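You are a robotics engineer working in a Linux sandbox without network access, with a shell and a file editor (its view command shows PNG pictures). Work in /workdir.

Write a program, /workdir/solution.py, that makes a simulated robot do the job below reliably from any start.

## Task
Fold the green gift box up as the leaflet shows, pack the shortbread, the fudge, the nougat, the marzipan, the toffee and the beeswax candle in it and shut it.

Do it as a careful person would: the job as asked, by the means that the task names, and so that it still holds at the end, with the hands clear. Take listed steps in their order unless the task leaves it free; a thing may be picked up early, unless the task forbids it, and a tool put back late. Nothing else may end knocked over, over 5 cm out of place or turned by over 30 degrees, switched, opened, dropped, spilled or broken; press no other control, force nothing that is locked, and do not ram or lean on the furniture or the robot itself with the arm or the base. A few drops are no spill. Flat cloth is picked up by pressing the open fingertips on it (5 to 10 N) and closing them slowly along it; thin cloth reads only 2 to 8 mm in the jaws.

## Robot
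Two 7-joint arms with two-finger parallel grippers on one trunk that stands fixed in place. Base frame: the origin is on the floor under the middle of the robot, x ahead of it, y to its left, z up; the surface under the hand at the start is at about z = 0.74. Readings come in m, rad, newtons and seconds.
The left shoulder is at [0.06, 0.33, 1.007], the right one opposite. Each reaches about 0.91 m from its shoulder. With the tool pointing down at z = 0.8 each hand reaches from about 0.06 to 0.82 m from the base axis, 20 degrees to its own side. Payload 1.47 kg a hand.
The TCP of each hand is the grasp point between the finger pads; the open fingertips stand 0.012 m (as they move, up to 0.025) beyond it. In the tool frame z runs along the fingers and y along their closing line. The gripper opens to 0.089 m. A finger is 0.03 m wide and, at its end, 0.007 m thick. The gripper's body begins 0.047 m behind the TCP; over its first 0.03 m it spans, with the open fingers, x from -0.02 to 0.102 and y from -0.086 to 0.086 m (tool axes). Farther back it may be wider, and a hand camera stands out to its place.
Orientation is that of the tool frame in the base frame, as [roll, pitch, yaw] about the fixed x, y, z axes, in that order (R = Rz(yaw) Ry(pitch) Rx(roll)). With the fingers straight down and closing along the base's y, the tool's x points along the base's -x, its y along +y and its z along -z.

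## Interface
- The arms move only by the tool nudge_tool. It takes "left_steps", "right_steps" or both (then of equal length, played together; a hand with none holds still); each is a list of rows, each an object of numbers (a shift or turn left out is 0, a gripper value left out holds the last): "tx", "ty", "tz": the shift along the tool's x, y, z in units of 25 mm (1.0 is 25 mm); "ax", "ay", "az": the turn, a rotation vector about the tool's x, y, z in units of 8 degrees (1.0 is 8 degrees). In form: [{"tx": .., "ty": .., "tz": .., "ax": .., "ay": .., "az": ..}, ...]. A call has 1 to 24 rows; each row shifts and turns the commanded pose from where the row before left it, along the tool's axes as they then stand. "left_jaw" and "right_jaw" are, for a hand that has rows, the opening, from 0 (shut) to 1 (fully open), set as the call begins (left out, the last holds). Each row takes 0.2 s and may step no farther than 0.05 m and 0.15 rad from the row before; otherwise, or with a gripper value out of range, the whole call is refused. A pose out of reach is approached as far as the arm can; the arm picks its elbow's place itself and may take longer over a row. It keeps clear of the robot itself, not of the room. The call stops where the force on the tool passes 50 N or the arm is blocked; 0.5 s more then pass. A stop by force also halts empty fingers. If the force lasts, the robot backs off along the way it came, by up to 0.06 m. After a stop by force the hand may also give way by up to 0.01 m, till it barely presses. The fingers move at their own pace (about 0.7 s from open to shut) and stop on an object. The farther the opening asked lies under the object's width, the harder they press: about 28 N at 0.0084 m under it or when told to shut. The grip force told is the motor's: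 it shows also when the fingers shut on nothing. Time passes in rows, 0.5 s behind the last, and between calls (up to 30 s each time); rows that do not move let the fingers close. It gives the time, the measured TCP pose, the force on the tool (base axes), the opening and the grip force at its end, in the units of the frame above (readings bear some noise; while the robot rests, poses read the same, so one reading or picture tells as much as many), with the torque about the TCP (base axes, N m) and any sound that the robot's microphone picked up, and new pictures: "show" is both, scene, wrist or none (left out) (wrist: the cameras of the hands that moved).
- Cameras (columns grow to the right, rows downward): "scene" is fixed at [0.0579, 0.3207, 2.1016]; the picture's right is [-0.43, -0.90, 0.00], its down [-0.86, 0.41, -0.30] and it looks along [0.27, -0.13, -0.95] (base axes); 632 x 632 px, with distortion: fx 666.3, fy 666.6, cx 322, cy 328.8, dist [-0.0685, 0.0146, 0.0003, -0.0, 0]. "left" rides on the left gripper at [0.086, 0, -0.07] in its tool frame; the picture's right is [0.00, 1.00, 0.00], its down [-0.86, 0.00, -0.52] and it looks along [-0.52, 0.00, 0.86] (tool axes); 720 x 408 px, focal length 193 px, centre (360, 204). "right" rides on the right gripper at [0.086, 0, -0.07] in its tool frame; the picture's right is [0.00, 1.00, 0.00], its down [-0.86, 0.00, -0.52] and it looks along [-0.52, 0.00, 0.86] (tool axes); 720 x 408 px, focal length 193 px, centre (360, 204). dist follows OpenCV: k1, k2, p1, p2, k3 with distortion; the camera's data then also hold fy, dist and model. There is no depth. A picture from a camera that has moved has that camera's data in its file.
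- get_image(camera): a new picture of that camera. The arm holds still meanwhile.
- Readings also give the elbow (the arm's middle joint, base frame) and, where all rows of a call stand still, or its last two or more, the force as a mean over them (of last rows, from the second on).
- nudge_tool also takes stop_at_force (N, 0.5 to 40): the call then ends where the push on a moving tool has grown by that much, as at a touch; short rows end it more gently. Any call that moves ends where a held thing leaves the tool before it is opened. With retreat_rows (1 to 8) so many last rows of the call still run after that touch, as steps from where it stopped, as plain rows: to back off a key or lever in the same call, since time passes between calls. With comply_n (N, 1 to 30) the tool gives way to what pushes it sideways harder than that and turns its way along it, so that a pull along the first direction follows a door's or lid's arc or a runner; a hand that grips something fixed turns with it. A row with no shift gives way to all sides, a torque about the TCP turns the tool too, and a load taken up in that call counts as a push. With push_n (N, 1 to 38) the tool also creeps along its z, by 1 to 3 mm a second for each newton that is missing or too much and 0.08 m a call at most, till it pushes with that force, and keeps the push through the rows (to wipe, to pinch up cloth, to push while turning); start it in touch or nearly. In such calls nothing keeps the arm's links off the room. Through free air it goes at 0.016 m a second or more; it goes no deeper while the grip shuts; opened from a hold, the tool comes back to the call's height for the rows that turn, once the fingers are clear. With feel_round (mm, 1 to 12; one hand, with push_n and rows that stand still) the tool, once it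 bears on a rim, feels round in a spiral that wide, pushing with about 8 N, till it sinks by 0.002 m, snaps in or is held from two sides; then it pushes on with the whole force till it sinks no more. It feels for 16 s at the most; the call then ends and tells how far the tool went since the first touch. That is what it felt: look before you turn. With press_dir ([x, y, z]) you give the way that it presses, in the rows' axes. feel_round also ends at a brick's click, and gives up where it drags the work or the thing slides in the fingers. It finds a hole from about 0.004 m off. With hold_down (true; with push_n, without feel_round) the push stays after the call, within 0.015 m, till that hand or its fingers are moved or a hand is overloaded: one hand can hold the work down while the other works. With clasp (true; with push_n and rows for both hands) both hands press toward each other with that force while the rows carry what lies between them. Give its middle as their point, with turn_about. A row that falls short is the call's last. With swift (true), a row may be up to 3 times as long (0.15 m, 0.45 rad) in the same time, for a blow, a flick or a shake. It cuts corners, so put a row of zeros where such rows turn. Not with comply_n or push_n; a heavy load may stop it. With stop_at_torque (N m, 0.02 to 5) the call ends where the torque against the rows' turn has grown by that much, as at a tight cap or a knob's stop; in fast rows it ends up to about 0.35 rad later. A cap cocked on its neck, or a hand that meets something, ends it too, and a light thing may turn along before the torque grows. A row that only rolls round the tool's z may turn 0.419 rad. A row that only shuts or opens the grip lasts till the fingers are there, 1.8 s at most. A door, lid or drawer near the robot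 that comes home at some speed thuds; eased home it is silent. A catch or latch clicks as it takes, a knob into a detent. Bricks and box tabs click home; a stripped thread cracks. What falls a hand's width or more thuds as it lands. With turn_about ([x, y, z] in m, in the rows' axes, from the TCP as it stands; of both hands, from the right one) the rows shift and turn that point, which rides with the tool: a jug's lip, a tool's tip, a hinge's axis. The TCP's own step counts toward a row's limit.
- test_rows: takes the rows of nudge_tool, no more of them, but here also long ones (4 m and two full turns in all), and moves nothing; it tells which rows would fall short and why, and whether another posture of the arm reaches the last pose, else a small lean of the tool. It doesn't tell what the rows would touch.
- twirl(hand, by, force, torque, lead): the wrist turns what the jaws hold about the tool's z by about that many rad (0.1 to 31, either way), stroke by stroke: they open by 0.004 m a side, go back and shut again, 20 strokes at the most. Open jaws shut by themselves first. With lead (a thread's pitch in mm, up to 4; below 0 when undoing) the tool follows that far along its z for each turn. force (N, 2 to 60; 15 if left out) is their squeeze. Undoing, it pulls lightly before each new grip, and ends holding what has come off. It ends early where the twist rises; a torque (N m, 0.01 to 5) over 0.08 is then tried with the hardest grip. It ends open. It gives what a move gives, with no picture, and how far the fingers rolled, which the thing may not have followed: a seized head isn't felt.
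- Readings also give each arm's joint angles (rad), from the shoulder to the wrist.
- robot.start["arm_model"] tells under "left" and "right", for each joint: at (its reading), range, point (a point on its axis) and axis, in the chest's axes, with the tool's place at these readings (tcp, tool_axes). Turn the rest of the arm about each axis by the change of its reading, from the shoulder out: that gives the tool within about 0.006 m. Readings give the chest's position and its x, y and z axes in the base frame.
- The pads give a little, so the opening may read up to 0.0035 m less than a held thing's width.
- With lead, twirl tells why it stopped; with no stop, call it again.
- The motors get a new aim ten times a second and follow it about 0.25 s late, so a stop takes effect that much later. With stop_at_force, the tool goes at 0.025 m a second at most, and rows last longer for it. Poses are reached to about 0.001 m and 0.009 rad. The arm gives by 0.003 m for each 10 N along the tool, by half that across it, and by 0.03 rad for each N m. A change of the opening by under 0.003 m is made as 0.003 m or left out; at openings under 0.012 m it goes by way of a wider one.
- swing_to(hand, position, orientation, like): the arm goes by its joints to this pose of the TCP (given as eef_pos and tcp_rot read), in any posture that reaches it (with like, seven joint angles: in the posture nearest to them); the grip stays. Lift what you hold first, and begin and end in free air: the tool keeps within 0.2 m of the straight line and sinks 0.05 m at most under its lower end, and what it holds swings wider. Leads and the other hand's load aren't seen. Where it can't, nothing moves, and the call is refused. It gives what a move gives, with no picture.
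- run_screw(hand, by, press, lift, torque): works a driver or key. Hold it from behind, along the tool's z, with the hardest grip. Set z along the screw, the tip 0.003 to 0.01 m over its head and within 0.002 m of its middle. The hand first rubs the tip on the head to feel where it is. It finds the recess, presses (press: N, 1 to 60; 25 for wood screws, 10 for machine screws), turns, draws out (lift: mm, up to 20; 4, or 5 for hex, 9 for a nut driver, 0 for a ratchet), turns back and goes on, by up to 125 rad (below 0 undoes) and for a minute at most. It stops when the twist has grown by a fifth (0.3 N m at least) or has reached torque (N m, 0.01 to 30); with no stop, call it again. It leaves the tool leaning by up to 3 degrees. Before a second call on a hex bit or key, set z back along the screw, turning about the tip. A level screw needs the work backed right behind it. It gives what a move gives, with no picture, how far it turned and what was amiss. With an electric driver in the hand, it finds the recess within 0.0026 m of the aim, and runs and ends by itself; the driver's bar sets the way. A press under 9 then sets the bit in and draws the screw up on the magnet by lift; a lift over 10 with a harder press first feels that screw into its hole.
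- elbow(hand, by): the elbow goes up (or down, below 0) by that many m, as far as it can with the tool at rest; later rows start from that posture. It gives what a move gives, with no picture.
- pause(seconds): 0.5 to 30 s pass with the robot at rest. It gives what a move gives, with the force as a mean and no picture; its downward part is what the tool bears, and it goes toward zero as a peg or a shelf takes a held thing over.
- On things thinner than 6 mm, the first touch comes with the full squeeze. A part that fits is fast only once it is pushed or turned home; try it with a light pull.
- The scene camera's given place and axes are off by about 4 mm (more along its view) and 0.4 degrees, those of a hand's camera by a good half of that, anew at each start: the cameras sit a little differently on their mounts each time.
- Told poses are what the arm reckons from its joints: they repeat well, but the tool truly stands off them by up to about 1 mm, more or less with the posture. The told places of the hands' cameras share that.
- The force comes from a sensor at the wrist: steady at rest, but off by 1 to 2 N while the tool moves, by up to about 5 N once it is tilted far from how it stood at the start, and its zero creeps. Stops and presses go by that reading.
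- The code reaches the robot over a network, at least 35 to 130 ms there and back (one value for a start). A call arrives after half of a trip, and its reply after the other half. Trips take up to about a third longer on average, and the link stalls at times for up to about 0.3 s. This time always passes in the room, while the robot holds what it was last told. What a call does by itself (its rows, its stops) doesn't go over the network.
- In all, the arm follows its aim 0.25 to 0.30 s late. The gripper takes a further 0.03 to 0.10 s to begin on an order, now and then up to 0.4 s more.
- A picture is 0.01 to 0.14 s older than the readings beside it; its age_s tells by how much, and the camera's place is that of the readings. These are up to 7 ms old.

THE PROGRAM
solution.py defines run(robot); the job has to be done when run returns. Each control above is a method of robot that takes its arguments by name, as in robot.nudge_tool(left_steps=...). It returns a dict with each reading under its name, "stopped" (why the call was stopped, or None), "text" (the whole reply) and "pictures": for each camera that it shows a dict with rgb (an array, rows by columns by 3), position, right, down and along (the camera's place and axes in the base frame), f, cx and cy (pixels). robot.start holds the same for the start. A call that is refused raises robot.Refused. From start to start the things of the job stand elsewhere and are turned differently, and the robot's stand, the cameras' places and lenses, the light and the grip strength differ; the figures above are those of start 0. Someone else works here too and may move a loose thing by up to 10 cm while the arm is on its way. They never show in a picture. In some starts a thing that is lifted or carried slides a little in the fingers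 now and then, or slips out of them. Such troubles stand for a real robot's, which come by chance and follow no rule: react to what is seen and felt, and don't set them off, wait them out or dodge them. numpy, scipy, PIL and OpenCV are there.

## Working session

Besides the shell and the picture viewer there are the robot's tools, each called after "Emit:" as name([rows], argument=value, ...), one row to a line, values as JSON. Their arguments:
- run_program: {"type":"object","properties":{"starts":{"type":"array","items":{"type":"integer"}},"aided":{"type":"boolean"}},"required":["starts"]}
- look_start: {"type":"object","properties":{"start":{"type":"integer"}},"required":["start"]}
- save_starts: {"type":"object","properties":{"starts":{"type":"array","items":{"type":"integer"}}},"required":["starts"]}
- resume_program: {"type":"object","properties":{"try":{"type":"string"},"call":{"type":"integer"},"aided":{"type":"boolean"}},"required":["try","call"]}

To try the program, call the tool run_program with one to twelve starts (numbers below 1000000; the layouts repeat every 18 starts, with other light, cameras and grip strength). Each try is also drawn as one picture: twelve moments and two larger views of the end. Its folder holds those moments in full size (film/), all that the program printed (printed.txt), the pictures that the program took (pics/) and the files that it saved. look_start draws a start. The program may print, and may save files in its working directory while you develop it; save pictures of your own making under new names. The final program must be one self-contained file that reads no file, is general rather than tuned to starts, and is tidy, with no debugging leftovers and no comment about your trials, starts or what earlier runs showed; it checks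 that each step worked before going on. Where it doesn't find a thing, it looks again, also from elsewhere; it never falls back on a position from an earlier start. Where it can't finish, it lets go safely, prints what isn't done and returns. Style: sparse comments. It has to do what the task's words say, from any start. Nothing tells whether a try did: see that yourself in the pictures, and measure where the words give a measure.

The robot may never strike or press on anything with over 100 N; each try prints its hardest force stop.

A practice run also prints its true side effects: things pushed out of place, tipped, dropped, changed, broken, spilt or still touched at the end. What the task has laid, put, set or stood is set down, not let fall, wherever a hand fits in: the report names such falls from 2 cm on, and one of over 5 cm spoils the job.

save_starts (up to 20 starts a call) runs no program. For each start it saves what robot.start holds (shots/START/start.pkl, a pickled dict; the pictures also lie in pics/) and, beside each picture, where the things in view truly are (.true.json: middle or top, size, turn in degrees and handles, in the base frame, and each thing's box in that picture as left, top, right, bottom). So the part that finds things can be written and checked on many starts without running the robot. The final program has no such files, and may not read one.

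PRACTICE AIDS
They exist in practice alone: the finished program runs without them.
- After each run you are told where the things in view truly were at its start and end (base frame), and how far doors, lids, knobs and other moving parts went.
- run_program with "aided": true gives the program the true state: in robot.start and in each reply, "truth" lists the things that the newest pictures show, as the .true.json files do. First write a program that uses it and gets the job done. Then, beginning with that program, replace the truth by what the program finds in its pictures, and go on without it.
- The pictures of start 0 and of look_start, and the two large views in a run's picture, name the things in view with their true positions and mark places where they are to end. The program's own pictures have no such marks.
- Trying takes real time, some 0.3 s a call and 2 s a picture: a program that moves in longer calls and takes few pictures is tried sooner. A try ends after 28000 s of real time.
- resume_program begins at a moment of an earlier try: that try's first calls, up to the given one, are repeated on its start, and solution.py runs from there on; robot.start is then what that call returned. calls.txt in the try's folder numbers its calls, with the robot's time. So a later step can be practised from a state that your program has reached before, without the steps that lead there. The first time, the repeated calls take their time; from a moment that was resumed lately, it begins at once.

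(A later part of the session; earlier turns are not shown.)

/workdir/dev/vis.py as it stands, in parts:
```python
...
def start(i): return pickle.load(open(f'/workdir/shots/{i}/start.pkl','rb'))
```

View /workdir/pics/o.png

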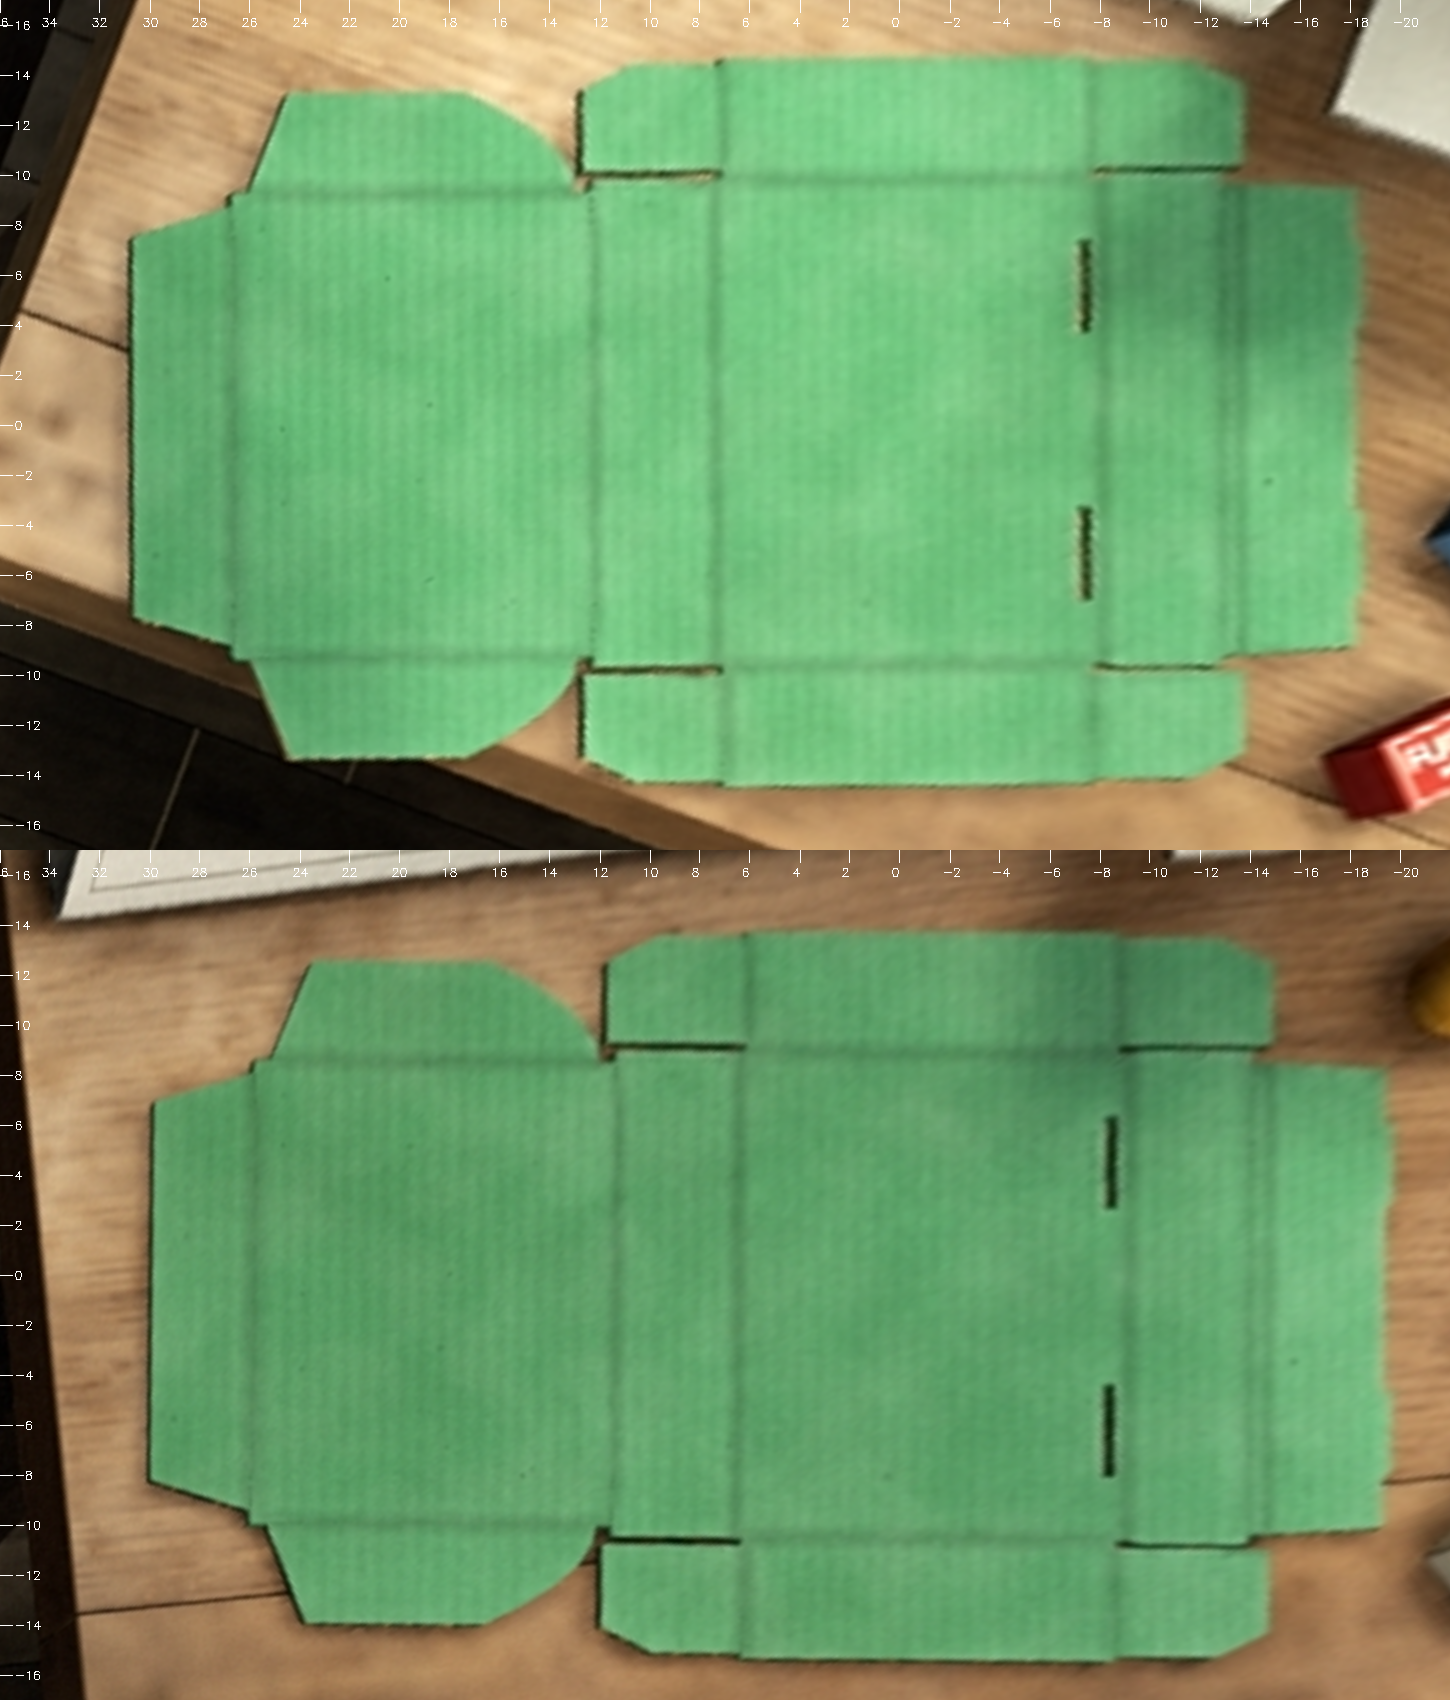

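```bash
cd /workdir; cat > dev/lib0.py <<'E'
import numpy as np, cv2, time, pickle
from scipy.spatial.transform import Rotation as Rot
np.set_printoptions(precision=4,suppress=True,linewidth=200)
D=np.radians
def rz(a): return Rot.from_euler('z',a,degrees=True).as_matrix()
def rx(a): return Rot.from_euler('x',a,degrees=True).as_matrix()
def ry(a): return Rot.from_euler('y',a,degrees=True).as_matrix()
DOWN=np.diag([-1.,1,-1])
def tip_ext(w): return 0.0591+0.055*np.cos(np.arcsin((w/2-0.009)/0.055))+0.061-0.150
class Rig:
    def __init__(s,robot):
        s.r=robot; s.last=robot.start; s.T={}; s.note(robot.start)
        s.cmd={h:s.pose(h) for h in('left','right')}
    def note(s,o):
        s.last=o
        for t in o.get('truth',[]) or []:
            if isinstance(t,dict): s.T[t['name']]=t
    def pose(s,h): return np.array(s.last[h+'_eef_pos']),Rot.from_euler('xyz',s.last[h+'_tcp_rot']).as_matrix()
    def F(s,h): return np.array(s.last[h+'_ft_force'])
    def angles(s):
        return {t['name'][15:]:t['now'] for t in s.last.get('truth',[]) if t['name'].startswith('green gift box ') and 'now' in t}
    def go(s,paths,step=0.03,ang=0.14,jaw={},**kw):
        seq={h:[s.cmd[h]] for h in paths}
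        n=max(len(p) for p in paths.values())
        for i in range(n):
            m=1
            for h,P in paths.items():
                a=seq[h][-1]; b=P[min(i,len(P)-1)]
                m=max(m,int(np.ceil(np.linalg.norm(b[0]-a[0])/step-1e-6)),int(np.ceil(Rot.from_matrix(a[1].T@b[1]).magnitude()/ang-1e-6)))
            for h,P in paths.items():
                a=seq[h][-1]; b=P[min(i,len(P)-1)]; rv=Rot.from_matrix(a[1].T@b[1]).as_rotvec()
                for k in range(1,m+1): seq[h].append((a[0]+(b[0]-a[0])*k/m,a[1]@Rot.from_rotvec(rv*k/m).as_matrix()))
        N=len(next(iter(seq.values())))-1
        show=kw.pop('show',None)
        for i0 in range(0,N,24):
            args=dict(kw)
            for h,S in seq.items():
                rows=[]
                for i in range(i0,min(N,i0+24)):
                    a,b=S[i],S[i+1]; t=a[1].T@(b[0]-a[0])/0.025; r=Rot.from_matrix(a[1].T@b[1]).as_rotvec()/D(8)
                    rows.append(dict(zip(('tx','ty','tz','ax','ay','az'),map(float,np.r_[t,r]))))
                args[h+'_steps']=rows
                if h in jaw: args[h+'_jaw']=float(jaw[h])
            if show and i0+24>=N: args['show']=show
            o=s.r.nudge_tool(**args); s.note(o)
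            for h,S in seq.items(): s.cmd[h]=S[min(N,i0+24)]
            if o['stopped'] or 'push_n' in kw:
                for h in seq: s.cmd[h]=s.pose(h)
                if o['stopped']: print('  stopped:',o['stopped']); break
        return o
    def sync(s,h): s.cmd[h]=s.pose(h)
    def rep(s,h,tag=''):
        p,R=s.pose(h); print(f"{tag} t={s.last['clock']} {h} p={p} err={(p-s.cmd[h][0])*1000} rerr={np.degrees(Rot.from_matrix(R@s.cmd[h][1].T).as_rotvec())} F={s.F(h)} w={s.last[h+'_gripper_width']}")
    def shot(s,c='scene'):
        o=s.r.get_image(camera=c); 
        if 'clock' in o: s.note(o)
        return o
E
cat > dev/e1.py <<'E'
def run(robot):
    g=Rig(robot)
    print(robot.start.keys()); print(type(robot.start['truth']), [t['name'] for t in robot.start['truth']])
    b=g.T['green gift box']; c=np.array(b['centre']); c[2]=0.74; B=rz(b['yaw'])
    W=lambda u,v,z: c+B@np.array([u,v,z])
    # left holds base near back
    Rl=B@rx(-20)@DOWN
    tipL=W(0.0,0.05,0.03)
    o=g.go({'left':[(tipL-Rl[:,2]*0.0244+[0,0,0.1],Rl),(tipL-Rl[:,2]*0.0244,Rl)]},jaw={'left':0}); g.rep('left','above'); print(o['text'])
    o=g.go({'left':[(g.cmd['left'][0]-[0,0,0.04],Rl)]},step=0.004,stop_at_force=4); g.rep('left','touch'); print(o['text'])
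    o=g.go({'left':[g.cmd['left']]*3}); g.rep('left','zero rows')
    o=g.go({'left':[(g.cmd['left'][0]-[0,0,0.003],Rl)]}); g.rep('left','3mm')
    o=g.go({'left':[g.cmd['left']]*3}); g.rep('left','zero rows')
    o=g.go({'left':[g.cmd['left']]*3}); g.rep('left','zero rows')
    # right: closed fingers, side face against near side flap
    Rr=B@DOWN
    tip=W(-0.1455-0.015-0.008,-0.04,0.02)
    o=g.go({'right':[(tip+[0,0,0.15],Rr),(tip+[0,0,0.0244],Rr)]},jaw={'right':0},show='both'); g.rep('right','above'); g.rep('left')
    o=g.go({'right':[(g.cmd['right'][0]-[0,0,0.03],Rr)]},step=0.003,stop_at_force=3); g.rep('right','touch')
    p=g.cmd['right'][0]+[0,0,0.001]
    o=g.go({'right':[(p,Rr)]*2}); g.rep('right','up1')
    o=g.go({'right':[(p+B[:,0]*0.02,Rr)]},step=0.002,stop_at_force=3); g.rep('right','edge'); g.rep('left')
    p0=g.cmd['right'][0].copy(); print('edge u',B.T@(p0-c))
    L=0.049
    for a0,a1 in [(0,10),(10,20),(20,30),(30,45),(45,60)]:
        P=[(p0+B@np.array([L*(1-np.cos(D(a)))+0.0005,0,L*np.sin(D(a))]),Rr) for a in np.linspace(a0,a1,4)[1:]]
        o=g.go({'right':P},show='scene'); g.rep('right',f'a{a1}'); print(g.angles())
    q=g.cmd['right'][0].copy()
    o=g.go({'right':[(q-B[:,0]*0.04,Rr)]},step=0.01,show='scene'); g.rep('right','back'); print(g.angles())
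    o=g.shot('right'); print(o.keys()); print(o['text'])
E
cat dev/lib0.py dev/e1.py > solution.py
```

```text
(no output)
```

Emit:
run_program(starts=[14], aided=true)

```text
start 14: the program ran to its end; ended at 27 s after 17 calls; force stops 0; side effects: gift box is still touched; picture: runs/003_start14/film.png
truly, at the start (base frame, m): green gift box middle [0.477, 0.208, 0.741], turned -7.0 degrees; shortbread middle [0.353, -0.007, 0.75], turned -55.0 degrees; green gift box inside top [0.477, 0.21, 0.743], turned -7.0 degrees; fudge middle [0.455, -0.045, 0.75], turned -44.0 degrees; nougat middle [0.361, -0.09, 0.75], turned -2.0 degrees; marzipan middle [0.393, -0.211, 0.749], turned 175.0 degrees; toffee middle [0.495, -0.186, 0.749], turned -158.0 degrees; beeswax candle middle [0.574, -0.012, 0.75], turned -28.0 degrees; green gift box back wall middle [0.49, 0.308, 0.741], turned to -0.0 degrees (shut 90.0, open 0.0); orange flat plug middle [0.492, -0.277, 0.745], turned -91.0 degrees; orange charging lead middle [0.392, -0.298, 0.742]; orange round plug middle [0.491, -0.323, 0.746], turned -91.0 degrees; green gift box left side middle [0.357, 0.223, 0.741], turned to -0.0 degrees (shut 90.0, open 0.0); green gift box left back ear middle [0.37, 0.323, 0.741], turned to 0.0 degrees (shut 90.0, open 0.0); green gift box right side middle [0.597, 0.193, 0.741], turned to 0.0 degrees (shut 90.0, open 0.0); green gift box front wall middle [0.464, 0.108, 0.741], turned to -0.0 degrees (shut 90.0, open 0.0)
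truly, at the end (base frame, m): green gift box middle [0.486, 0.209, 0.741], turned -5.0 degrees; shortbread middle [0.353, -0.007, 0.75], turned -55.0 degrees; green gift box inside top [0.486, 0.211, 0.743], turned -5.0 degrees; fudge middle [0.455, -0.045, 0.75], turned -44.0 degrees; nougat middle [0.361, -0.09, 0.75], turned -2.0 degrees; marzipan middle [0.393, -0.211, 0.749], turned 175.0 degrees; toffee middle [0.495, -0.186, 0.749], turned -158.0 degrees; beeswax candle middle [0.574, -0.012, 0.75], turned -28.0 degrees; green gift box back wall middle [0.495, 0.31, 0.741], turned to 0.0 degrees (shut 90.0, open 0.0); green gift box left side middle [0.366, 0.22, 0.742], turned to 1.3 degrees (shut 90.0, open 0.0); green gift box left front ear middle [0.357, 0.118, 0.742], turned to 0.0 degrees (shut 90.0, open 0.0); green gift box left back ear middle [0.375, 0.32, 0.742], turned to 0.0 degrees (shut 90.0, open 0.0); green gift box right back ear middle [0.615, 0.299, 0.742], turned to 0.0 degrees (shut 90.0, open 0.0); green gift box right side middle [0.606, 0.199, 0.742], turned to 0.0 degrees (shut 90.0, open 0.0); green gift box lid middle [0.503, 0.405, 0.741], turned to -0.0 degrees (shut 90.0, open 0.0); green gift box front wall middle [0.477, 0.109, 0.742], turned to 0.0 degrees (shut 90.0, open 0.0)
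truly, parts that move: green gift box back wall turns from 90 (shut) to 0 (open) degrees: -0 at the start, -0 to -0 on the way, 0 at the end; green gift box left side turns from 90 (shut) to 0 (open) degrees: -0 at the start, -0 to 1.3 on the way, 1.3 at the end; green gift box left back ear turns from 90 (shut) to 0 (open) degrees: 0 at the start, 0 to 0 on the way, 0 at the end; green gift box right side turns from 90 (shut) to 0 (open) degrees: 0 at the start, 0 to 0 on the way, 0 at the end; green gift box front wall turns from 90 (shut) to 0 (open) degrees: -0 at the start, -0 to -0 on the way, 0 at the end; green gift box right back ear turns from 90 (shut) to 0 (open) degrees: 0 at the start, 0 to 0 on the way, 0 at the end; green gift box lid turns from 90 (shut) to 0 (open) degrees: 0 at the start, 0 to 0 on the way, -0 at the end; green gift box left lid wing turns from 90 (shut) to 0 (open) degrees: 0 at the start, 0 to 0 on the way, 0 at the end
 2.5] rerr=[-0.1008 -0.1031 -0.0241] F=[-2.1  0.6  5.8] w=0.0
  stopped: stopped in row 9 (right hand): the force on the tool changed by as much as was asked; the commanded pose now lies on the row's line, as far along as the tool got
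touch t=15.8 right p=[0.3045 0.1893 0.7651] err=[0. 0. 0.] rerr=[0. 0. 0.] F=[-0.6  0.   0.2] w=0.0
up1 t=16.8 right p=[0.3048 0.1887 0.7661] err=[ 0.3 -0.6  0. ] rerr=[ 0.0372  0.1109 -0.0241] F=[-0.4  0.4  0. ] w=0.0
edge t=19.4 right p=[0.3243 0.186  0.7658] err=[-0.0509 -0.8626 -0.3   ] rerr=[-0.0766  0.1249 -0.024 ] F=[-2.2 -0.2  0.8] w=0.0
 t=19.4 left p=[0.4848 0.2667 0.7675] err=[-0.2  0.9  3.3] rerr=[-0.1008 -0.1031 -0.0241] F=[0.6 0.6 1.4] w=0.0
edge u [-0.1489 -0.0396  0.0261]
a10 t=20.6 right p=[0.3257 0.186  0.7747] err=[ 0.1139 -0.711   0.0912] rerr=[ 0.0232 -0.0028 -0.024 ] F=[-0.4  0.4 -0.3] w=0.0
{'back wall': 0.0, 'left side': 1.3, 'left front ear': 0.0, 'left back ear': 0.0, 'right back ear': 0.0, 'right side': 0.0, 'lid': -0.0, 'front wall': 0.0}
a20 t=21.8 right p=[0.3283 0.1854 0.7831] err=[ 0.5198 -1.0415  0.241 ] rerr=[ 0.0372  0.1109 -0.0814] F=[-0.5 -0.1 -0.3] w=0.0
{'back wall': 0.0, 'left side': 1.3, 'left front ear': 0.0, 'left back ear': 0.0, 'right back ear': 0.0, 'right side': 0.0, 'lid': -0.0, 'front wall': 0.0}
a30 t=23.0 right p=[0.3316 0.1853 0.7913] err=[ 0.237  -0.7016  0.7   ] rerr=[ 0.0232 -0.0029 -0.0813] F=[-0.6  0.  -0.1] w=0.0
{'back wall': 0.0, 'left side': 1.3, 'left front ear': 0.0, 'left back ear': 0.0, 'right back ear': 0.0, 'right side': 0.0, 'lid': -0.0, 'front wall': 0.0}
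a45 t=24.2 right p=[0.3399 0.1845 0.8009] err=[ 0.808  -0.5526  0.1518] rerr=[ 0.0232 -0.0028 -0.024 ] F=[-0.4  0.2  0.1] w=0.0
{'back wall': 0.0, 'left side': 1.3, 'left front ear': 0.0, 'left back ear': 0.0, 'right back ear': 0.0, 'right side': 0.0, 'lid': -0.0, 'front wall': 0.0}
a60 t=25.4 right p=[0.3499 0.1829 0.8085] err=[ 0.7354 -0.9159 -0.0352] rerr=[ 0.0372  0.1109 -0.0241] F=[-0.3  0.  -0.3] w=0.0
{'back wall': 0.0, 'left side': 1.3, 'left front ear': 0.0, 'left back ear': 0.0, 'right back ear': 0.0, 'right side': 0.0, 'lid': -0.0, 'front wall': 0.0}
back t=26.8 right p=[0.3094 0.1875 0.8082] err=[-0.0627 -1.1907 -0.3352] rerr=[-0.0906  0.0112 -0.0813] F=[-0.3  0.2  0. ] w=0.0
{'back wall': 0.0, 'left side': 1.3, 'left front ear': 0.0, 'left back ear': 0.0, 'right back ear': 0.0, 'right side': 0.0, 'lid': -0.0, 'front wall': 0.0}
dict_keys(['stopped', 'text', 'taken', 'truth', 'pictures'])
taken
```

```bash
cd /workdir; ls runs/003_start14 runs/003_start14/*/; head -70 runs/003_start14/printed.txt | cut -c1-220; cat runs/003_start14/calls.txt | cut -c1-200 | head
```

```text
runs/003_start14:
calls.txt
film
film.png
pics
printed.txt
solution.py

runs/003_start14/film/:
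00_0s.png
01_6s.png
02_13s.png
03_19s.png
04_21s.png
05_22s.png
06_22s.png
07_23s.png
08_24s.png
09_25s.png
10_27s.png
11_27s.png

runs/003_start14/pics/:
000_left.json
000_left.png
000_right.json
000_right.png
000_scene.json
000_scene.png
008_right.json
008_right.png
008_scene.json
008_scene.png
013_scene.json
013_scene.png
014_scene.json
014_scene.png
015_scene.json
015_scene.png
016_scene.json
016_scene.png
017_scene.json
017_scene.png
018_scene.json
018_scene.png
019_right.json
019_right.png
dict_keys(['stopped', 'text', 'clock', 'left_eef_pos', 'left_tcp_rot', 'left_ft_force', 'left_torque', 'left_gripper_width', 'left_finger_force', 'left_joint angles', 'left_elbow', 'right_eef_pos', 'right_tcp_rot', 'righ
<class 'list'> ['green gift box', 'shortbread', 'green gift box inside', 'fudge', 'nougat', 'marzipan', 'toffee', 'beeswax candle', 'green gift box back wall', 'orange flat plug', 'orange charging lead', 'orange round pl
above t=2.4 left p=[0.4844 0.2658 0.793 ] err=[ 0.2895 -0.1104  0.0715] rerr=[-0.2005  0.0248 -0.0813] F=[ 0.  -0.2  0.3] w=0.0
clock: 2.4
left_eef_pos: [0.4844, 0.2658, 0.793]
left_tcp_rot: [-2.789, 0.0, 3.018]
left_ft_force: [0.0, -0.2, 0.3]
left_torque: [0.03, 0.0, 0.01]
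left_gripper_width: 0.0
left_finger_force: 22.3
left_joint angles: [1.785, -0.986, -1.773, 2.313, -0.864, 0.857, -2.674]
left_elbow: [0.1628, 0.563, 1.1599]
right_eef_pos: [0.4193, -0.1979, 1.0112]
right_tcp_rot: [3.14, 0.0, 3.138]
right_ft_force: [-0.3, -0.4, 0.1]
right_torque: [0.06, -0.06, 0.0]
right_gripper_width: 0.0888
right_finger_force: 0.0
right_joint angles: [1.147, -0.424, -0.679, 2.229, -0.274, 1.262, -2.543]
right_elbow: [0.0561, -0.42, 1.291]
left joints allow a turn about the tool's z of: [0.524, -6.283]
chest position: [-0.0, -0.0, 1.0072]
chest axes: [[1.0, 0.0, -0.0001], [0.0, 1.0, 0.0], [0.0001, 0.0, 1.0]]
  stopped: stopped in row 9 (left hand): the force on the tool changed by as much as was asked; the commanded pose now lies on the row's line, as far along as the tool got
touch t=4.7 left p=[0.485  0.2658 0.7672] err=[0. 0. 0.] rerr=[0. 0. 0.] F=[-0.7  0.6  1.6] w=0.0
clock: 4.7
left_eef_pos: [0.485, 0.2658, 0.7672]
left_tcp_rot: [-2.791, 0.002, 3.019]
left_ft_force: [-0.7, 0.6, 1.6]
left_torque: [0.0, 0.0, 0.01]
left_gripper_width: 0.0
left_finger_force: 22.4
left_joint angles: [1.831, -1.009, -1.854, 2.309, -0.92, 0.808, -2.66]
left_elbow: [0.1741, 0.564, 1.151]
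right_eef_pos: [0.4192, -0.1979, 1.0112]
right_tcp_rot: [3.14, 0.0, 3.138]
right_ft_force: [-0.9, -0.3, 0.1]
right_torque: [0.04, -0.14, 0.0]
right_gripper_width: 0.0888
right_finger_force: 0.0
right_joint angles: [1.147, -0.424, -0.681, 2.229, -0.274, 1.262, -2.543]
right_elbow: [0.0561, -0.419, 1.2912]
left joints allow a turn about the tool's z of: [0.524, -6.283]
chest position: [-0.0001, -0.0, 1.0072]
chest axes: [[1.0, 0.0, 0.0], [0.0, 1.0, 0.0], [0.0, 0.0, 1.0]]
stopped in row 9 (left hand): the force on the tool changed by as much as was asked; the commanded pose now lies on the row's line, as far along as the tool got
zero rows t=5.9 left p=[0.4842 0.2665 0.7672] err=[-0.8  0.7  0. ] rerr=[0. 0. 0.] F=[-0.1  0.1  0.5] w=0.0
3mm t=6.7 left p=[0.4843 0.2667 0.7666] err=[-0.7  0.9  2.4] rerr=[-0.1008 -0.1031 -0.0241] F=[-2.2  1.1  5.7] w=0.0
zero rows t=7.9 left p=[0.4844 0.2667 0.7666] err=[-0.6  0.9  2.4] rerr=[-0.1009 -0.103  -0.0814] F=[-2.2  1.   5.7] w=0.0
zero rows t=9.1 left p=[0.4844 0.2666 0.7666] err=[-0.6  0.8  2.4] rerr=[-0.1009 -0.103  -0.0814] F=[-2.1  1.   5.7] w=0.0
above t=13.5 right p=[0.3049 0.1885 0.7842] err=[ 0.0188 -0.3331 -0.2   ] rerr=[ 0.0372  0.1109 -0.0241] F=[-0.8  0.3  0. ] w=0.0
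 t=13.5 left p=[0.4845 0.2666 0.7667] err=[-0.5  0.8  2.5] rerr=[-0.1008 -0.1031 -0.0241] F=[-2.1  0.6  5.8] w=0.0
  stopped: stopped in row 9 (right hand): the force on the tool changed by as much as was asked; the commanded pose now lies on the row's line, as far along as the tool got
touch t=15.8 right p=[0.3045 0.1893 0.7651] err=[0. 0. 0.] rerr=[0. 0. 0.] F=[-0.6  0.   0.2] w=0.0
up1 t=16.8 right p=[0.3048 0.1887 0.7661] err=[ 0.3 -0.6  0. ] rerr=[ 0.0372  0.1109 -0.0241] F=[-0.4  0.4  0. ] w=0.0
edge t=19.4 right p=[0.3243 0.186  0.7658] err=[-0.0509 -0.8626 -0.3   ] rerr=[-0.0766  0.1249 -0.024 ] F=[-2.2 -0.2  0.8] w=0.0
 t=19.4 left p=[0.4848 0.2667 0.7675] err=[-0.2  0.9  3.3] rerr=[-0.1008 -0.1031 -0.0241] F=[0.6 0.6 1.4] w=0.0
edge u [-0.1489 -0.0396  0.0261]
a10 t=20.6 right p=[0.3257 0.186  0.7747] err=[ 0.1139 -0.711   0.0912] rerr=[ 0.0232 -0.0028 -0.024 ] F=[-0.4  0.4 -0.3] w=0.0
{'back wall': 0.0, 'left side': 1.3, 'left front ear': 0.0, 'left back ear': 0.0, 'right back ear': 0.0, 'right side': 0.0, 'lid': -0.0, 'front wall': 0.0}
a20 t=21.8 right p=[0.3283 0.1854 0.7831] err=[ 0.5198 -1.0415  0.241 ] rerr=[ 0.0372  0.1109 -0.0814] F=[-0.5 -0.1 -0.3] w=0.0
{'back wall': 0.0, 'left side': 1.3, 'left front ear': 0.0, 'left back ear': 0.0, 'right back ear': 0.0, 'right side': 0.0, 'lid': -0.0, 'front wall': 0.0}
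a30 t=23.0 right p=[0.3316 0.1853 0.7913] err=[ 0.237  -0.7016  0.7   ] rerr=[ 0.0232 -0.0029 -0.0813] F=[-0.6  0.  -0.1] w=0.0
{'back wall': 0.0, 'left side': 1.3, 'left front ear': 0.0, 'left back ear': 0.0, 'right back ear': 0.0, 'right side': 0.0, 'lid': -0.0, 'front wall': 0.0}
a45 t=24.2 right p=[0.3399 0.1845 0.8009] err=[ 0.808  -0.5526  0.1518] rerr=[ 0.0232 -0.0028 -0.024 ] F=[-0.4  0.2  0.1] w=0.0
{'back wall': 0.0, 'left side': 1.3, 'left front ear': 0.0, 'left back ear': 0.0, 'right back ear': 0.0, 'right side': 0.0, 'lid': -0.0, 'front wall': 0.0}
a60 t=25.4 right p=[0.3499 0.1829 0.8085] err=[ 0.7354 -0.9159 -0.0352] rerr=[ 0.0372  0.1109 -0.0241] F=[-0.3  0.  -0.3] w=0.0
{'back wall': 0.0, 'left side': 1.3, 'left front ear': 0.0, 'left back ear': 0.0, 'right back ear': 0.0, 'right side': 0.0, 'lid': -0.0, 'front wall': 0.0}
back t=26.8 right p=[0.3094 0.1875 0.8082] err=[-0.0627 -1.1907 -0.3352] rerr=[-0.0906  0.0112 -0.0813] F=[-0.3  0.2  0. ] w=0.0
{'back wall': 0.0, 'left side': 1.3, 'left front ear': 0.0, 'left back ear': 0.0, 'right back ear': 0.0, 'right side': 0.0, 'lid': -0.0, 'front wall': 0.0}
1 2.4 s nudge_tool
2 4.7 s nudge_tool
3 5.9 s nudge_tool
4 6.7 s nudge_tool
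5 7.9 s nudge_tool
6 9.1 s nudge_tool
7 13.5 s nudge_tool
8 15.8 s nudge_tool
9 16.8 s nudge_tool
10 19.4 s nudge_tool
```

View /workdir/runs/003_start14/film.png

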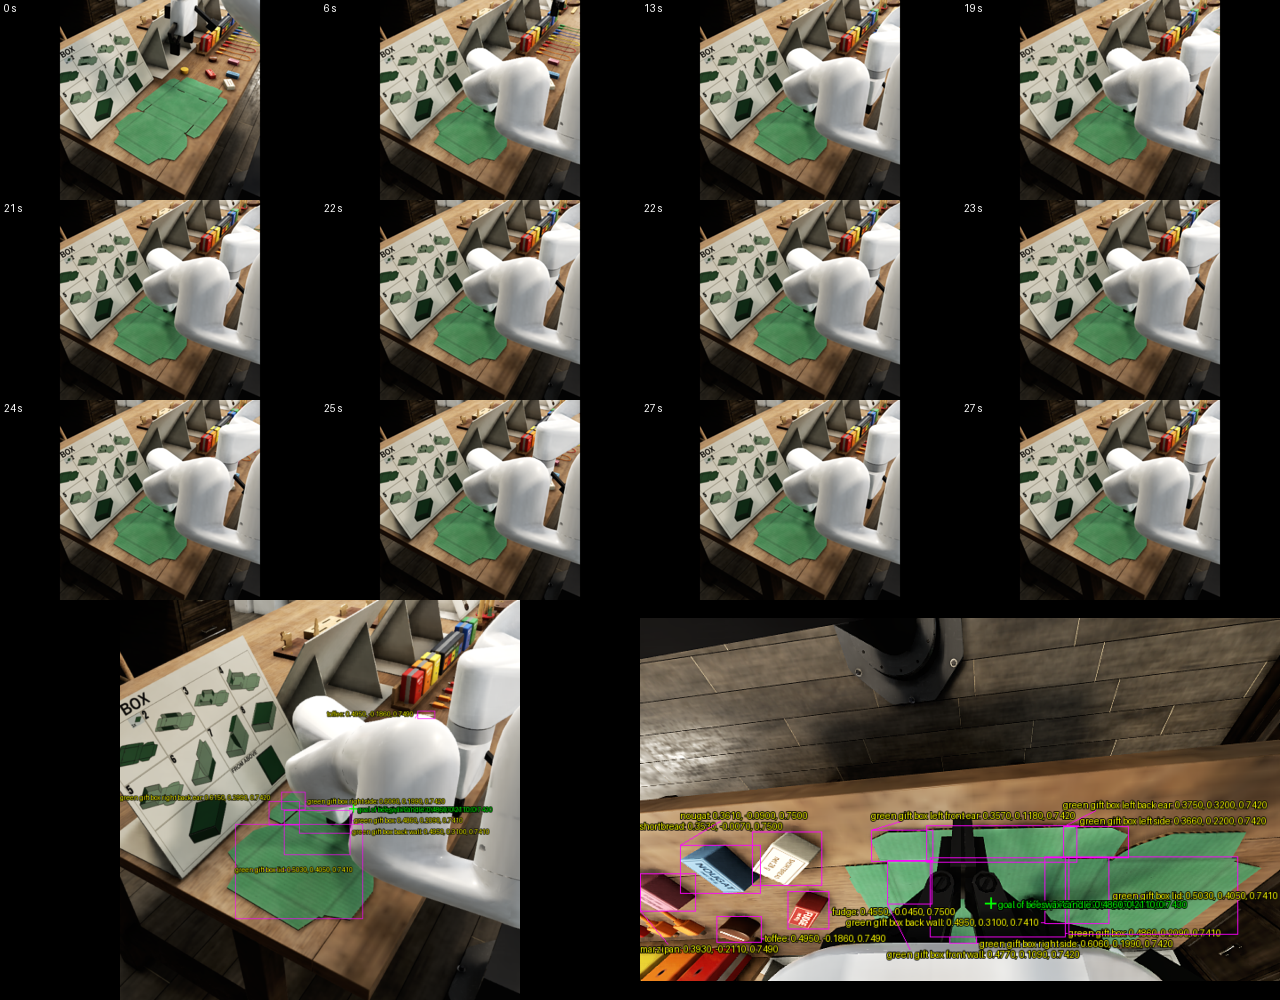

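```bash
cd /workdir; python3 -c "import mujoco" ; pip list 2>/dev/null | head -40; cat > dev/e2.py <<'E'
def run(robot):
    g=Rig(robot); t0=time.time()
    b=g.T['green gift box']; c=np.array(b['centre']); c[2]=0.74; B=rz(b['yaw'])
    W=lambda u,v,z: c+B@np.array([u,v,z])
    Rl=B@rx(-15)@DOWN
    tipL=W(0.03,0.06,0.008)
    Rr=B@DOWN
    tip=W(-0.1455-0.015-0.006,-0.04,0.008)
    o=g.go({'left':[(tipL-Rl[:,2]*0.025+[0,0,0.1],Rl),(tipL-Rl[:,2]*0.025,Rl)],'right':[(tip+[0,0,0.15],Rr),(tip+[0,0,0.025],Rr)]},step=0.045,jaw={'left':0,'right':0})
    o=g.go({'left':[g.cmd['left']]*5},push_n=20,hold_down=True); g.rep('left','hold'); print(o['text'].split('\n')[-1])
    o=g.go({'right':[(g.cmd['right'][0]-[0,0,0.02],Rr)]},step=0.003,stop_at_force=3); g.rep('right','touch')
    p=g.cmd['right'][0]+[0,0,0.001]
    o=g.go({'right':[(p,Rr)]}); g.rep('right','up1')
    o=g.go({'right':[(p+B[:,0]*0.012,Rr)]},step=0.0015,stop_at_force=4); g.rep('right','edge'); g.rep('left')
    p0=g.cmd['right'][0].copy(); print('edge u',B.T@(p0-c))
    L=0.049
    def arc(a): return p0+B@np.array([L*(1-np.cos(D(a)))+0.001,0,L*np.sin(D(a))])
    for a0,a1 in [(0,10),(10,25),(25,45),(45,60)]:
        P=[(arc(a),Rr) for a in np.linspace(a0,a1,4)]
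        o=g.go({'right':P},show='wrist'); g.rep('right',f'a{a1}'); print(g.angles())
    q=g.cmd['right'][0].copy()
    o=g.go({'right':[(q-B[:,0]*0.035,Rr)]},step=0.01,show='wrist'); g.rep('right','back'); print(g.angles(), time.time()-t0)
    # push to 90
    z=p0[2]
    q1=p0+B@np.array([L-0.002,0,0.030])
    o=g.go({'right':[(arc(40),Rr),(arc(55)-[0,0,0.004],Rr),(q1,Rr)]},step=0.008,show='wrist'); g.rep('right','90'); print(g.angles())
    o=g.go({'right':[(q1-B[:,0]*0.04,Rr)]},step=0.01,show='wrist'); g.rep('right','back'); print(g.angles())
    o=robot.pause(seconds=5); g.note(o); g.shot('right'); print(g.angles())
    q2=p0+B@np.array([L+0.02,0,0.030])
    o=g.go({'right':[(q2,Rr)]},step=0.008,show='wrist'); g.rep('right','125'); print(g.angles())
    o=g.go({'right':[(q1-B[:,0]*0.04,Rr)]},step=0.01,show='wrist'); g.rep('right','back'); print(g.angles())
    q3=p0+B@np.array([L+0.035,0,0.018])
    o=g.go({'right':[(q2,Rr),(q3,Rr)]},step=0.008,show='wrist'); g.rep('right','155'); print(g.angles())
    o=g.go({'right':[(q2,Rr),(q1-B[:,0]*0.04,Rr)]},step=0.01,show='wrist'); g.rep('right','back'); print(g.angles())
    o=robot.pause(seconds=10); g.note(o); g.shot('right'); print(g.angles(), time.time()-t0)
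    g.shot('left')
E
python3 - <<'E'
s=open('/workdir/dev/lib0.py').read()
s=s.replace("""        if 'clock' in o: s.note(o)
""","""        s.last=dict(s.last,truth=o.get('truth',[]),pictures=o['pictures']); s.note(s.last)
""").replace("if t['name'].startswith('green gift box ') and 'now' in t}","if t['name'].startswith('green gift box ') and 'now' in t and abs(t['now'])>0.5}").replace("print('  stopped:',o['stopped'])","print('  stopped:',o['stopped'][:110])")
open('/workdir/dev/lib0.py','w').write(s)
E
cat dev/lib0.py dev/e2.py > solution.py
```

```text
(no output)
```

Emit:
run_program(starts=[16], aided=true)

```text
start 16: the program ran to its end; ended at 49 s after 21 calls; force stops 0; side effects: gift box is still touched; picture: runs/004_start16/film.png
truly, at the start (base frame, m): green gift box middle [0.551, 0.208, 0.741], turned 0.0 degrees; shortbread middle [0.464, -0.029, 0.75], turned 80.0 degrees; green gift box inside top [0.551, 0.21, 0.743], turned 0.0 degrees; fudge middle [0.589, -0.153, 0.75], turned 135.0 degrees; nougat middle [0.405, -0.154, 0.75], turned 107.0 degrees; marzipan middle [0.493, -0.173, 0.749], turned 4.0 degrees; toffee middle [0.613, -0.02, 0.749], turned -144.0 degrees; beeswax candle middle [0.538, 0.0, 0.75], turned -54.0 degrees; green gift box right side middle [0.672, 0.209, 0.741], turned to 0.0 degrees (shut 90.0, open 0.0); green gift box back wall middle [0.551, 0.309, 0.741], turned to 0.0 degrees (shut 90.0, open 0.0); green gift box front wall middle [0.552, 0.107, 0.741], turned to -0.0 degrees (shut 90.0, open 0.0); orange flat plug middle [0.513, -0.281, 0.745], turned -96.0 degrees; green gift box right back ear middle [0.671, 0.309, 0.741], turned to 0.0 degrees (shut 90.0, open 0.0);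 orange round plug middle [0.509, -0.327, 0.746], turned -96.0 degrees; orange charging lead middle [0.413, -0.294, 0.742]; green gift box wall top middle [0.552, 0.08, 0.741], turned to -0.0 degrees (shut 90.0, open 0.0)
truly, at the end (base frame, m): green gift box middle [0.554, 0.205, 0.741], turned 0.0 degrees; shortbread middle [0.464, -0.029, 0.75], turned 80.0 degrees; green gift box inside top [0.554, 0.206, 0.743], turned 0.0 degrees; fudge middle [0.589, -0.153, 0.75], turned 135.0 degrees; nougat middle [0.405, -0.154, 0.75], turned 107.0 degrees; marzipan middle [0.493, -0.173, 0.749], turned 4.0 degrees; toffee middle [0.613, -0.02, 0.749], turned -144.0 degrees; beeswax candle middle [0.538, 0.0, 0.75], turned -54.0 degrees; green gift box back wall middle [0.554, 0.305, 0.742], turned to 0.0 degrees (shut 90.0, open 0.0); green gift box left side middle [0.434, 0.204, 0.742], turned to 1.3 degrees (shut 90.0, open 0.0); green gift box left front ear middle [0.435, 0.102, 0.742], turned to -0.0 degrees (shut 90.0, open 0.0); green gift box right back ear middle [0.674, 0.306, 0.742], turned to 0.0 degrees (shut 90.0, open 0.0); green gift box right side middle [0.675, 0.205, 0.742], turned to 0.0 degrees (shut 90.0, open 0.0); green gift box lid middle [0.553, 0.401, 0.742], turned to -0.0 degrees (shut 90.0, open 0.0); green gift box left back ear middle [0.433, 0.304, 0.742], turned to 0.0 degrees (shut 90.0, open 0.0); green gift box right lid wing middle [0.664, 0.405, 0.742], turned to 0.0 degrees (shut 90.0, open 0.0)
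truly, parts that move: green gift box right side turns from 90 (shut) to 0 (open) degrees: 0 at the start, 0 to 0 on the way, 0 at the end; green gift box back wall turns from 90 (shut) to 0 (open) degrees: 0 at the start, 0 to 0 on the way, 0 at the end; green gift box front wall turns from 90 (shut) to 0 (open) degrees: -0 at the start, -0 to -0 on the way, -0 at the end; green gift box right back ear turns from 90 (shut) to 0 (open) degrees: 0 at the start, 0 to 0 on the way, 0 at the end; green gift box wall top turns from 90 (shut) to 0 (open) degrees: -0 at the start, -0 to -0 on the way, -0 at the end; green gift box left side turns from 90 (shut) to 0 (open) degrees: -0 at the start, -0 to 1.3 on the way, 1.3 at the end; green gift box left front ear turns from 90 (shut) to 0 (open) degrees: -0 at the start, -0 to -0 on the way, -0 at the end; green gift box lid turns from 90 (shut) to 0 (open) degrees: 0 at the start, 0 to 0 on the way, -0 at the end
hold t=5.5 left p=[0.5825 0.2719 0.7668] err=[0. 0. 0.] rerr=[0. 0. 0.] F=[-5.5  5.5 19. ] w=0.0
chest axes: [[1.0, 0.0, 0.0005], [0.0, 1.0, 0.0001], [-0.0005, -0.0001, 1.0]]
  stopped: stopped in row 5 (right hand): the force on the tool changed by as much as was asked; the commanded pose now l
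touch t=7.1 right p=[0.3837 0.168  0.7649] err=[0. 0. 0.] rerr=[0. 0. 0.] F=[ 0.1 -0.1  0.3] w=0.0
up1 t=8.0 right p=[0.3839 0.1687 0.7662] err=[0.2 0.7 0.3] rerr=[ 0.0339 -0.1146 -0.0912] F=[0.1 0.  0. ] w=0.0
edge t=10.3 right p=[0.3955 0.1689 0.766 ] err=[-0.2  0.9  0.1] rerr=[ 0.0339 -0.1146 -0.0912] F=[-1.1 -0.5  0.2] w=0.0
 t=10.3 left p=[0.5829 0.2715 0.7668] err=[ 0.4 -0.4  0. ] rerr=[0. 0. 0.] F=[-4.1  4.3 18.5] w=0.0
edge u [-0.1553 -0.04    0.0259]
a10 t=11.8 right p=[0.3973 0.168  0.7748] err=[-0.1444  0.      0.3912] rerr=[ 0.0339 -0.1146 -0.0912] F=[ 0.1  0.  -0.1] w=0.0
{'left side': 1.3}
a25 t=13.3 right p=[0.4017 0.1682 0.7861] err=[ 0.4091  0.2    -0.5083] rerr=[ 0.0339 -0.1146 -0.0912] F=[ 0.  -0.1  0. ] w=0.0
{'left side': 1.3}
a45 t=14.8 right p=[0.4111 0.1675 0.8005] err=[ 0.0482 -0.5    -0.0482] rerr=[ 0.0339 -0.1146 -0.0912] F=[-0.1 -0.6 -0.2] w=0.0
{'left side': 1.3}
a60 t=16.3 right p=[0.4207 0.1685 0.8079] err=[-0.5     0.5    -0.4352] rerr=[ 0.0339 -0.1146 -0.0912] F=[-0.2  0.1 -0.2] w=0.0
{'left side': 1.3}
back t=17.8 right p=[0.386  0.168  0.8081] err=[-0.2     0.     -0.2352] rerr=[ 0.0339 -0.1146 -0.0912] F=[ 0.1 -0.4 -0.2] w=0.0
{'left side': 1.3} 47.78109645843506
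90 t=20.6 right p=[0.4424 0.1684 0.7956] err=[-0.3  0.4 -0.3] rerr=[ 0.0339 -0.1146 -0.0912] F=[ 0.  -0.2  0.2] w=0.0
{'left side': 1.3}
back t=22.1 right p=[0.4026 0.1677 0.796 ] err=[-0.1 -0.3  0.1] rerr=[ 0.0912 -0.1146 -0.0339] F=[ 0.1 -0.2  0. ] w=0.0
{'left side': 1.3}
{'left side': 1.3}
125 t=30.2 right p=[0.4645 0.1689 0.7955] err=[-0.2  0.9 -0.4] rerr=[0.0913 0.0001 0.0913] F=[-0.1 -0.1  0.2] w=0.0
{'left side': 1.3}
back t=32.3 right p=[0.4028 0.1684 0.7959] err=[0.1 0.4 0. ] rerr=[ 0.0913 -0.1145  0.0913] F=[ 0.2 -0.3 -0.1] w=0.0
{'left side': 1.3}
155 t=35.2 right p=[0.4789 0.1687 0.7837] err=[-0.8  0.7 -0.2] rerr=[0.0913 0.0001 0.0913] F=[ 0.  -0.2  0. ] w=0.0
{'left side': 1.3}
back t=37.7 right p=[0.4022 0.1681 0.7959] err=[-0.5  0.1  0. ] rerr=[ 0.0912 -0.1146 -0.0339] F=[ 0.5 -0.1  0.2] w=0.0
{'left side': 1.3}
{'left side': 1.3} 141.7992091178894
```

```bash
cd /workdir; ls runs/004_start16/pics | grep png | tr '\n' ' '; cat > dev/mont.py <<'E'
import sys,glob
from PIL import Image, ImageDraw
def mont(files,out,cols=2,scale=1.0,crop=None):
    ims=[Image.open(f).convert('RGB') for f in files]
    if crop: ims=[i.crop(crop) for i in ims]
    ims=[i.resize((int(i.width*scale),int(i.height*scale)),Image.LANCZOS) for i in ims]
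    w=max(i.width for i in ims); h=max(i.height for i in ims)
    W=Image.new('RGB',(w*cols,h*((len(ims)+cols-1)//cols)))
    for k,(i,f) in enumerate(zip(ims,files)):
        ImageDraw.Draw(i).text((3,3),f.split('/')[-1],fill=(255,255,0)); W.paste(i,((k%cols)*w,(k//cols)*h))
    W.save(out)
if __name__=='__main__':
    import argparse; a=argparse.ArgumentParser(); a.add_argument('f',nargs='+'); a.add_argument('-c',type=int,default=2); a.add_argument('-s',type=float,default=1); a.add_argument('-k',default=None); a.add_argument('-o',default='/workdir/pics/m.png'); a=a.parse_args()
    mont(a.f,a.o,a.c,a.s,tuple(map(int,a.k.split(','))) if a.k else None)
E
python3 dev/mont.py $(ls runs/004_start16/pics/*_right.png | sed -n '2p;11p') $(ls runs/004_start16/pics/*_left.png | tail -1) runs/004_start16/film/02*.png
```

```text
000_left.png 000_right.png 000_scene.png 007_right.png 009_right.png 010_right.png 011_right.png 012_right.png 014_right.png 015_right.png 018_right.png 019_right.png 020_right.png 021_right.png 023_right.png 026_right.png 027_left.png 
```

View /workdir/pics/m.png

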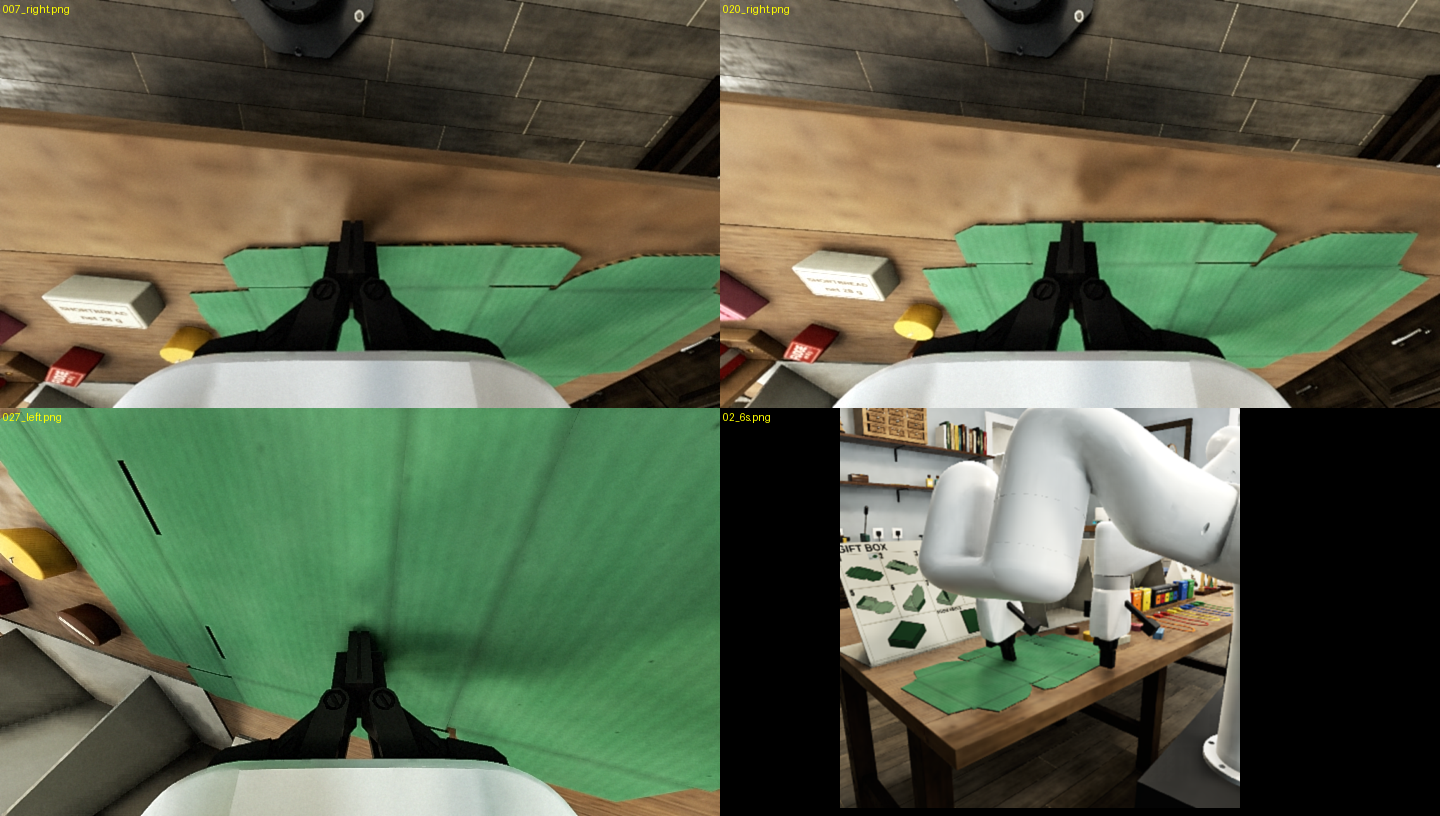

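```bash
cd /workdir; cat > dev/e3.py <<'E'
def run(robot):
    g=Rig(robot); t0=time.time()
    b=g.T['green gift box']; c=np.array(b['centre']); c[2]=0.74; B=rz(b['yaw'])
    W=lambda u,v,z: c+B@np.array([u,v,z])
    Rl=B@DOWN
    tipL=W(0.06,0.06,0.008)
    Rr=B@DOWN
    tip=W(-0.1455-0.015-0.006,-0.04,0.008)
    o=g.go({'left':[(tipL-Rl[:,2]*0.025+[0,0,0.1],Rl),(tipL-Rl[:,2]*0.025,Rl)],'right':[(tip+[0,0,0.15],Rr),(tip+[0,0,0.025],Rr)]},step=0.045,jaw={'left':0,'right':0})
    o=g.go({'left':[g.cmd['left']]*5},push_n=25,hold_down=True,show='wrist'); g.rep('left','hold'); print(g.T['green gift box'])
    o=g.go({'right':[(g.cmd['right'][0]-[0,0,0.02],Rr)]},step=0.003,stop_at_force=3); g.rep('right','touch')
    p=g.cmd['right'][0]+[0,0,0.0005]
    o=g.go({'right':[(p,Rr)]}); g.rep('right','up1')
    o=g.go({'right':[(p+B[:,0]*0.02,Rr)]},step=0.001,stop_at_force=4,show='wrist'); g.rep('right','edge'); g.rep('left'); print(g.T['green gift box'],g.angles())
    p0=g.cmd['right'][0].copy(); print('edge u',B.T@(p0-c))
    L=0.049
    def arc(a,pre=0.002): return p0+B@np.array([L*(1-np.cos(D(a)))+pre,0,L*np.sin(D(a))])
    for a in [0,2,4,7,10,15,22,30,45]:
        o=g.go({'right':[(arc(a),Rr)]},show='wrist'); g.rep('right',f'a{a}'); print(g.angles(),g.T['green gift box']['centre'],g.F('left'))
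E
cat dev/lib0.py dev/e3.py > solution.py
```

```text
(no output)
```

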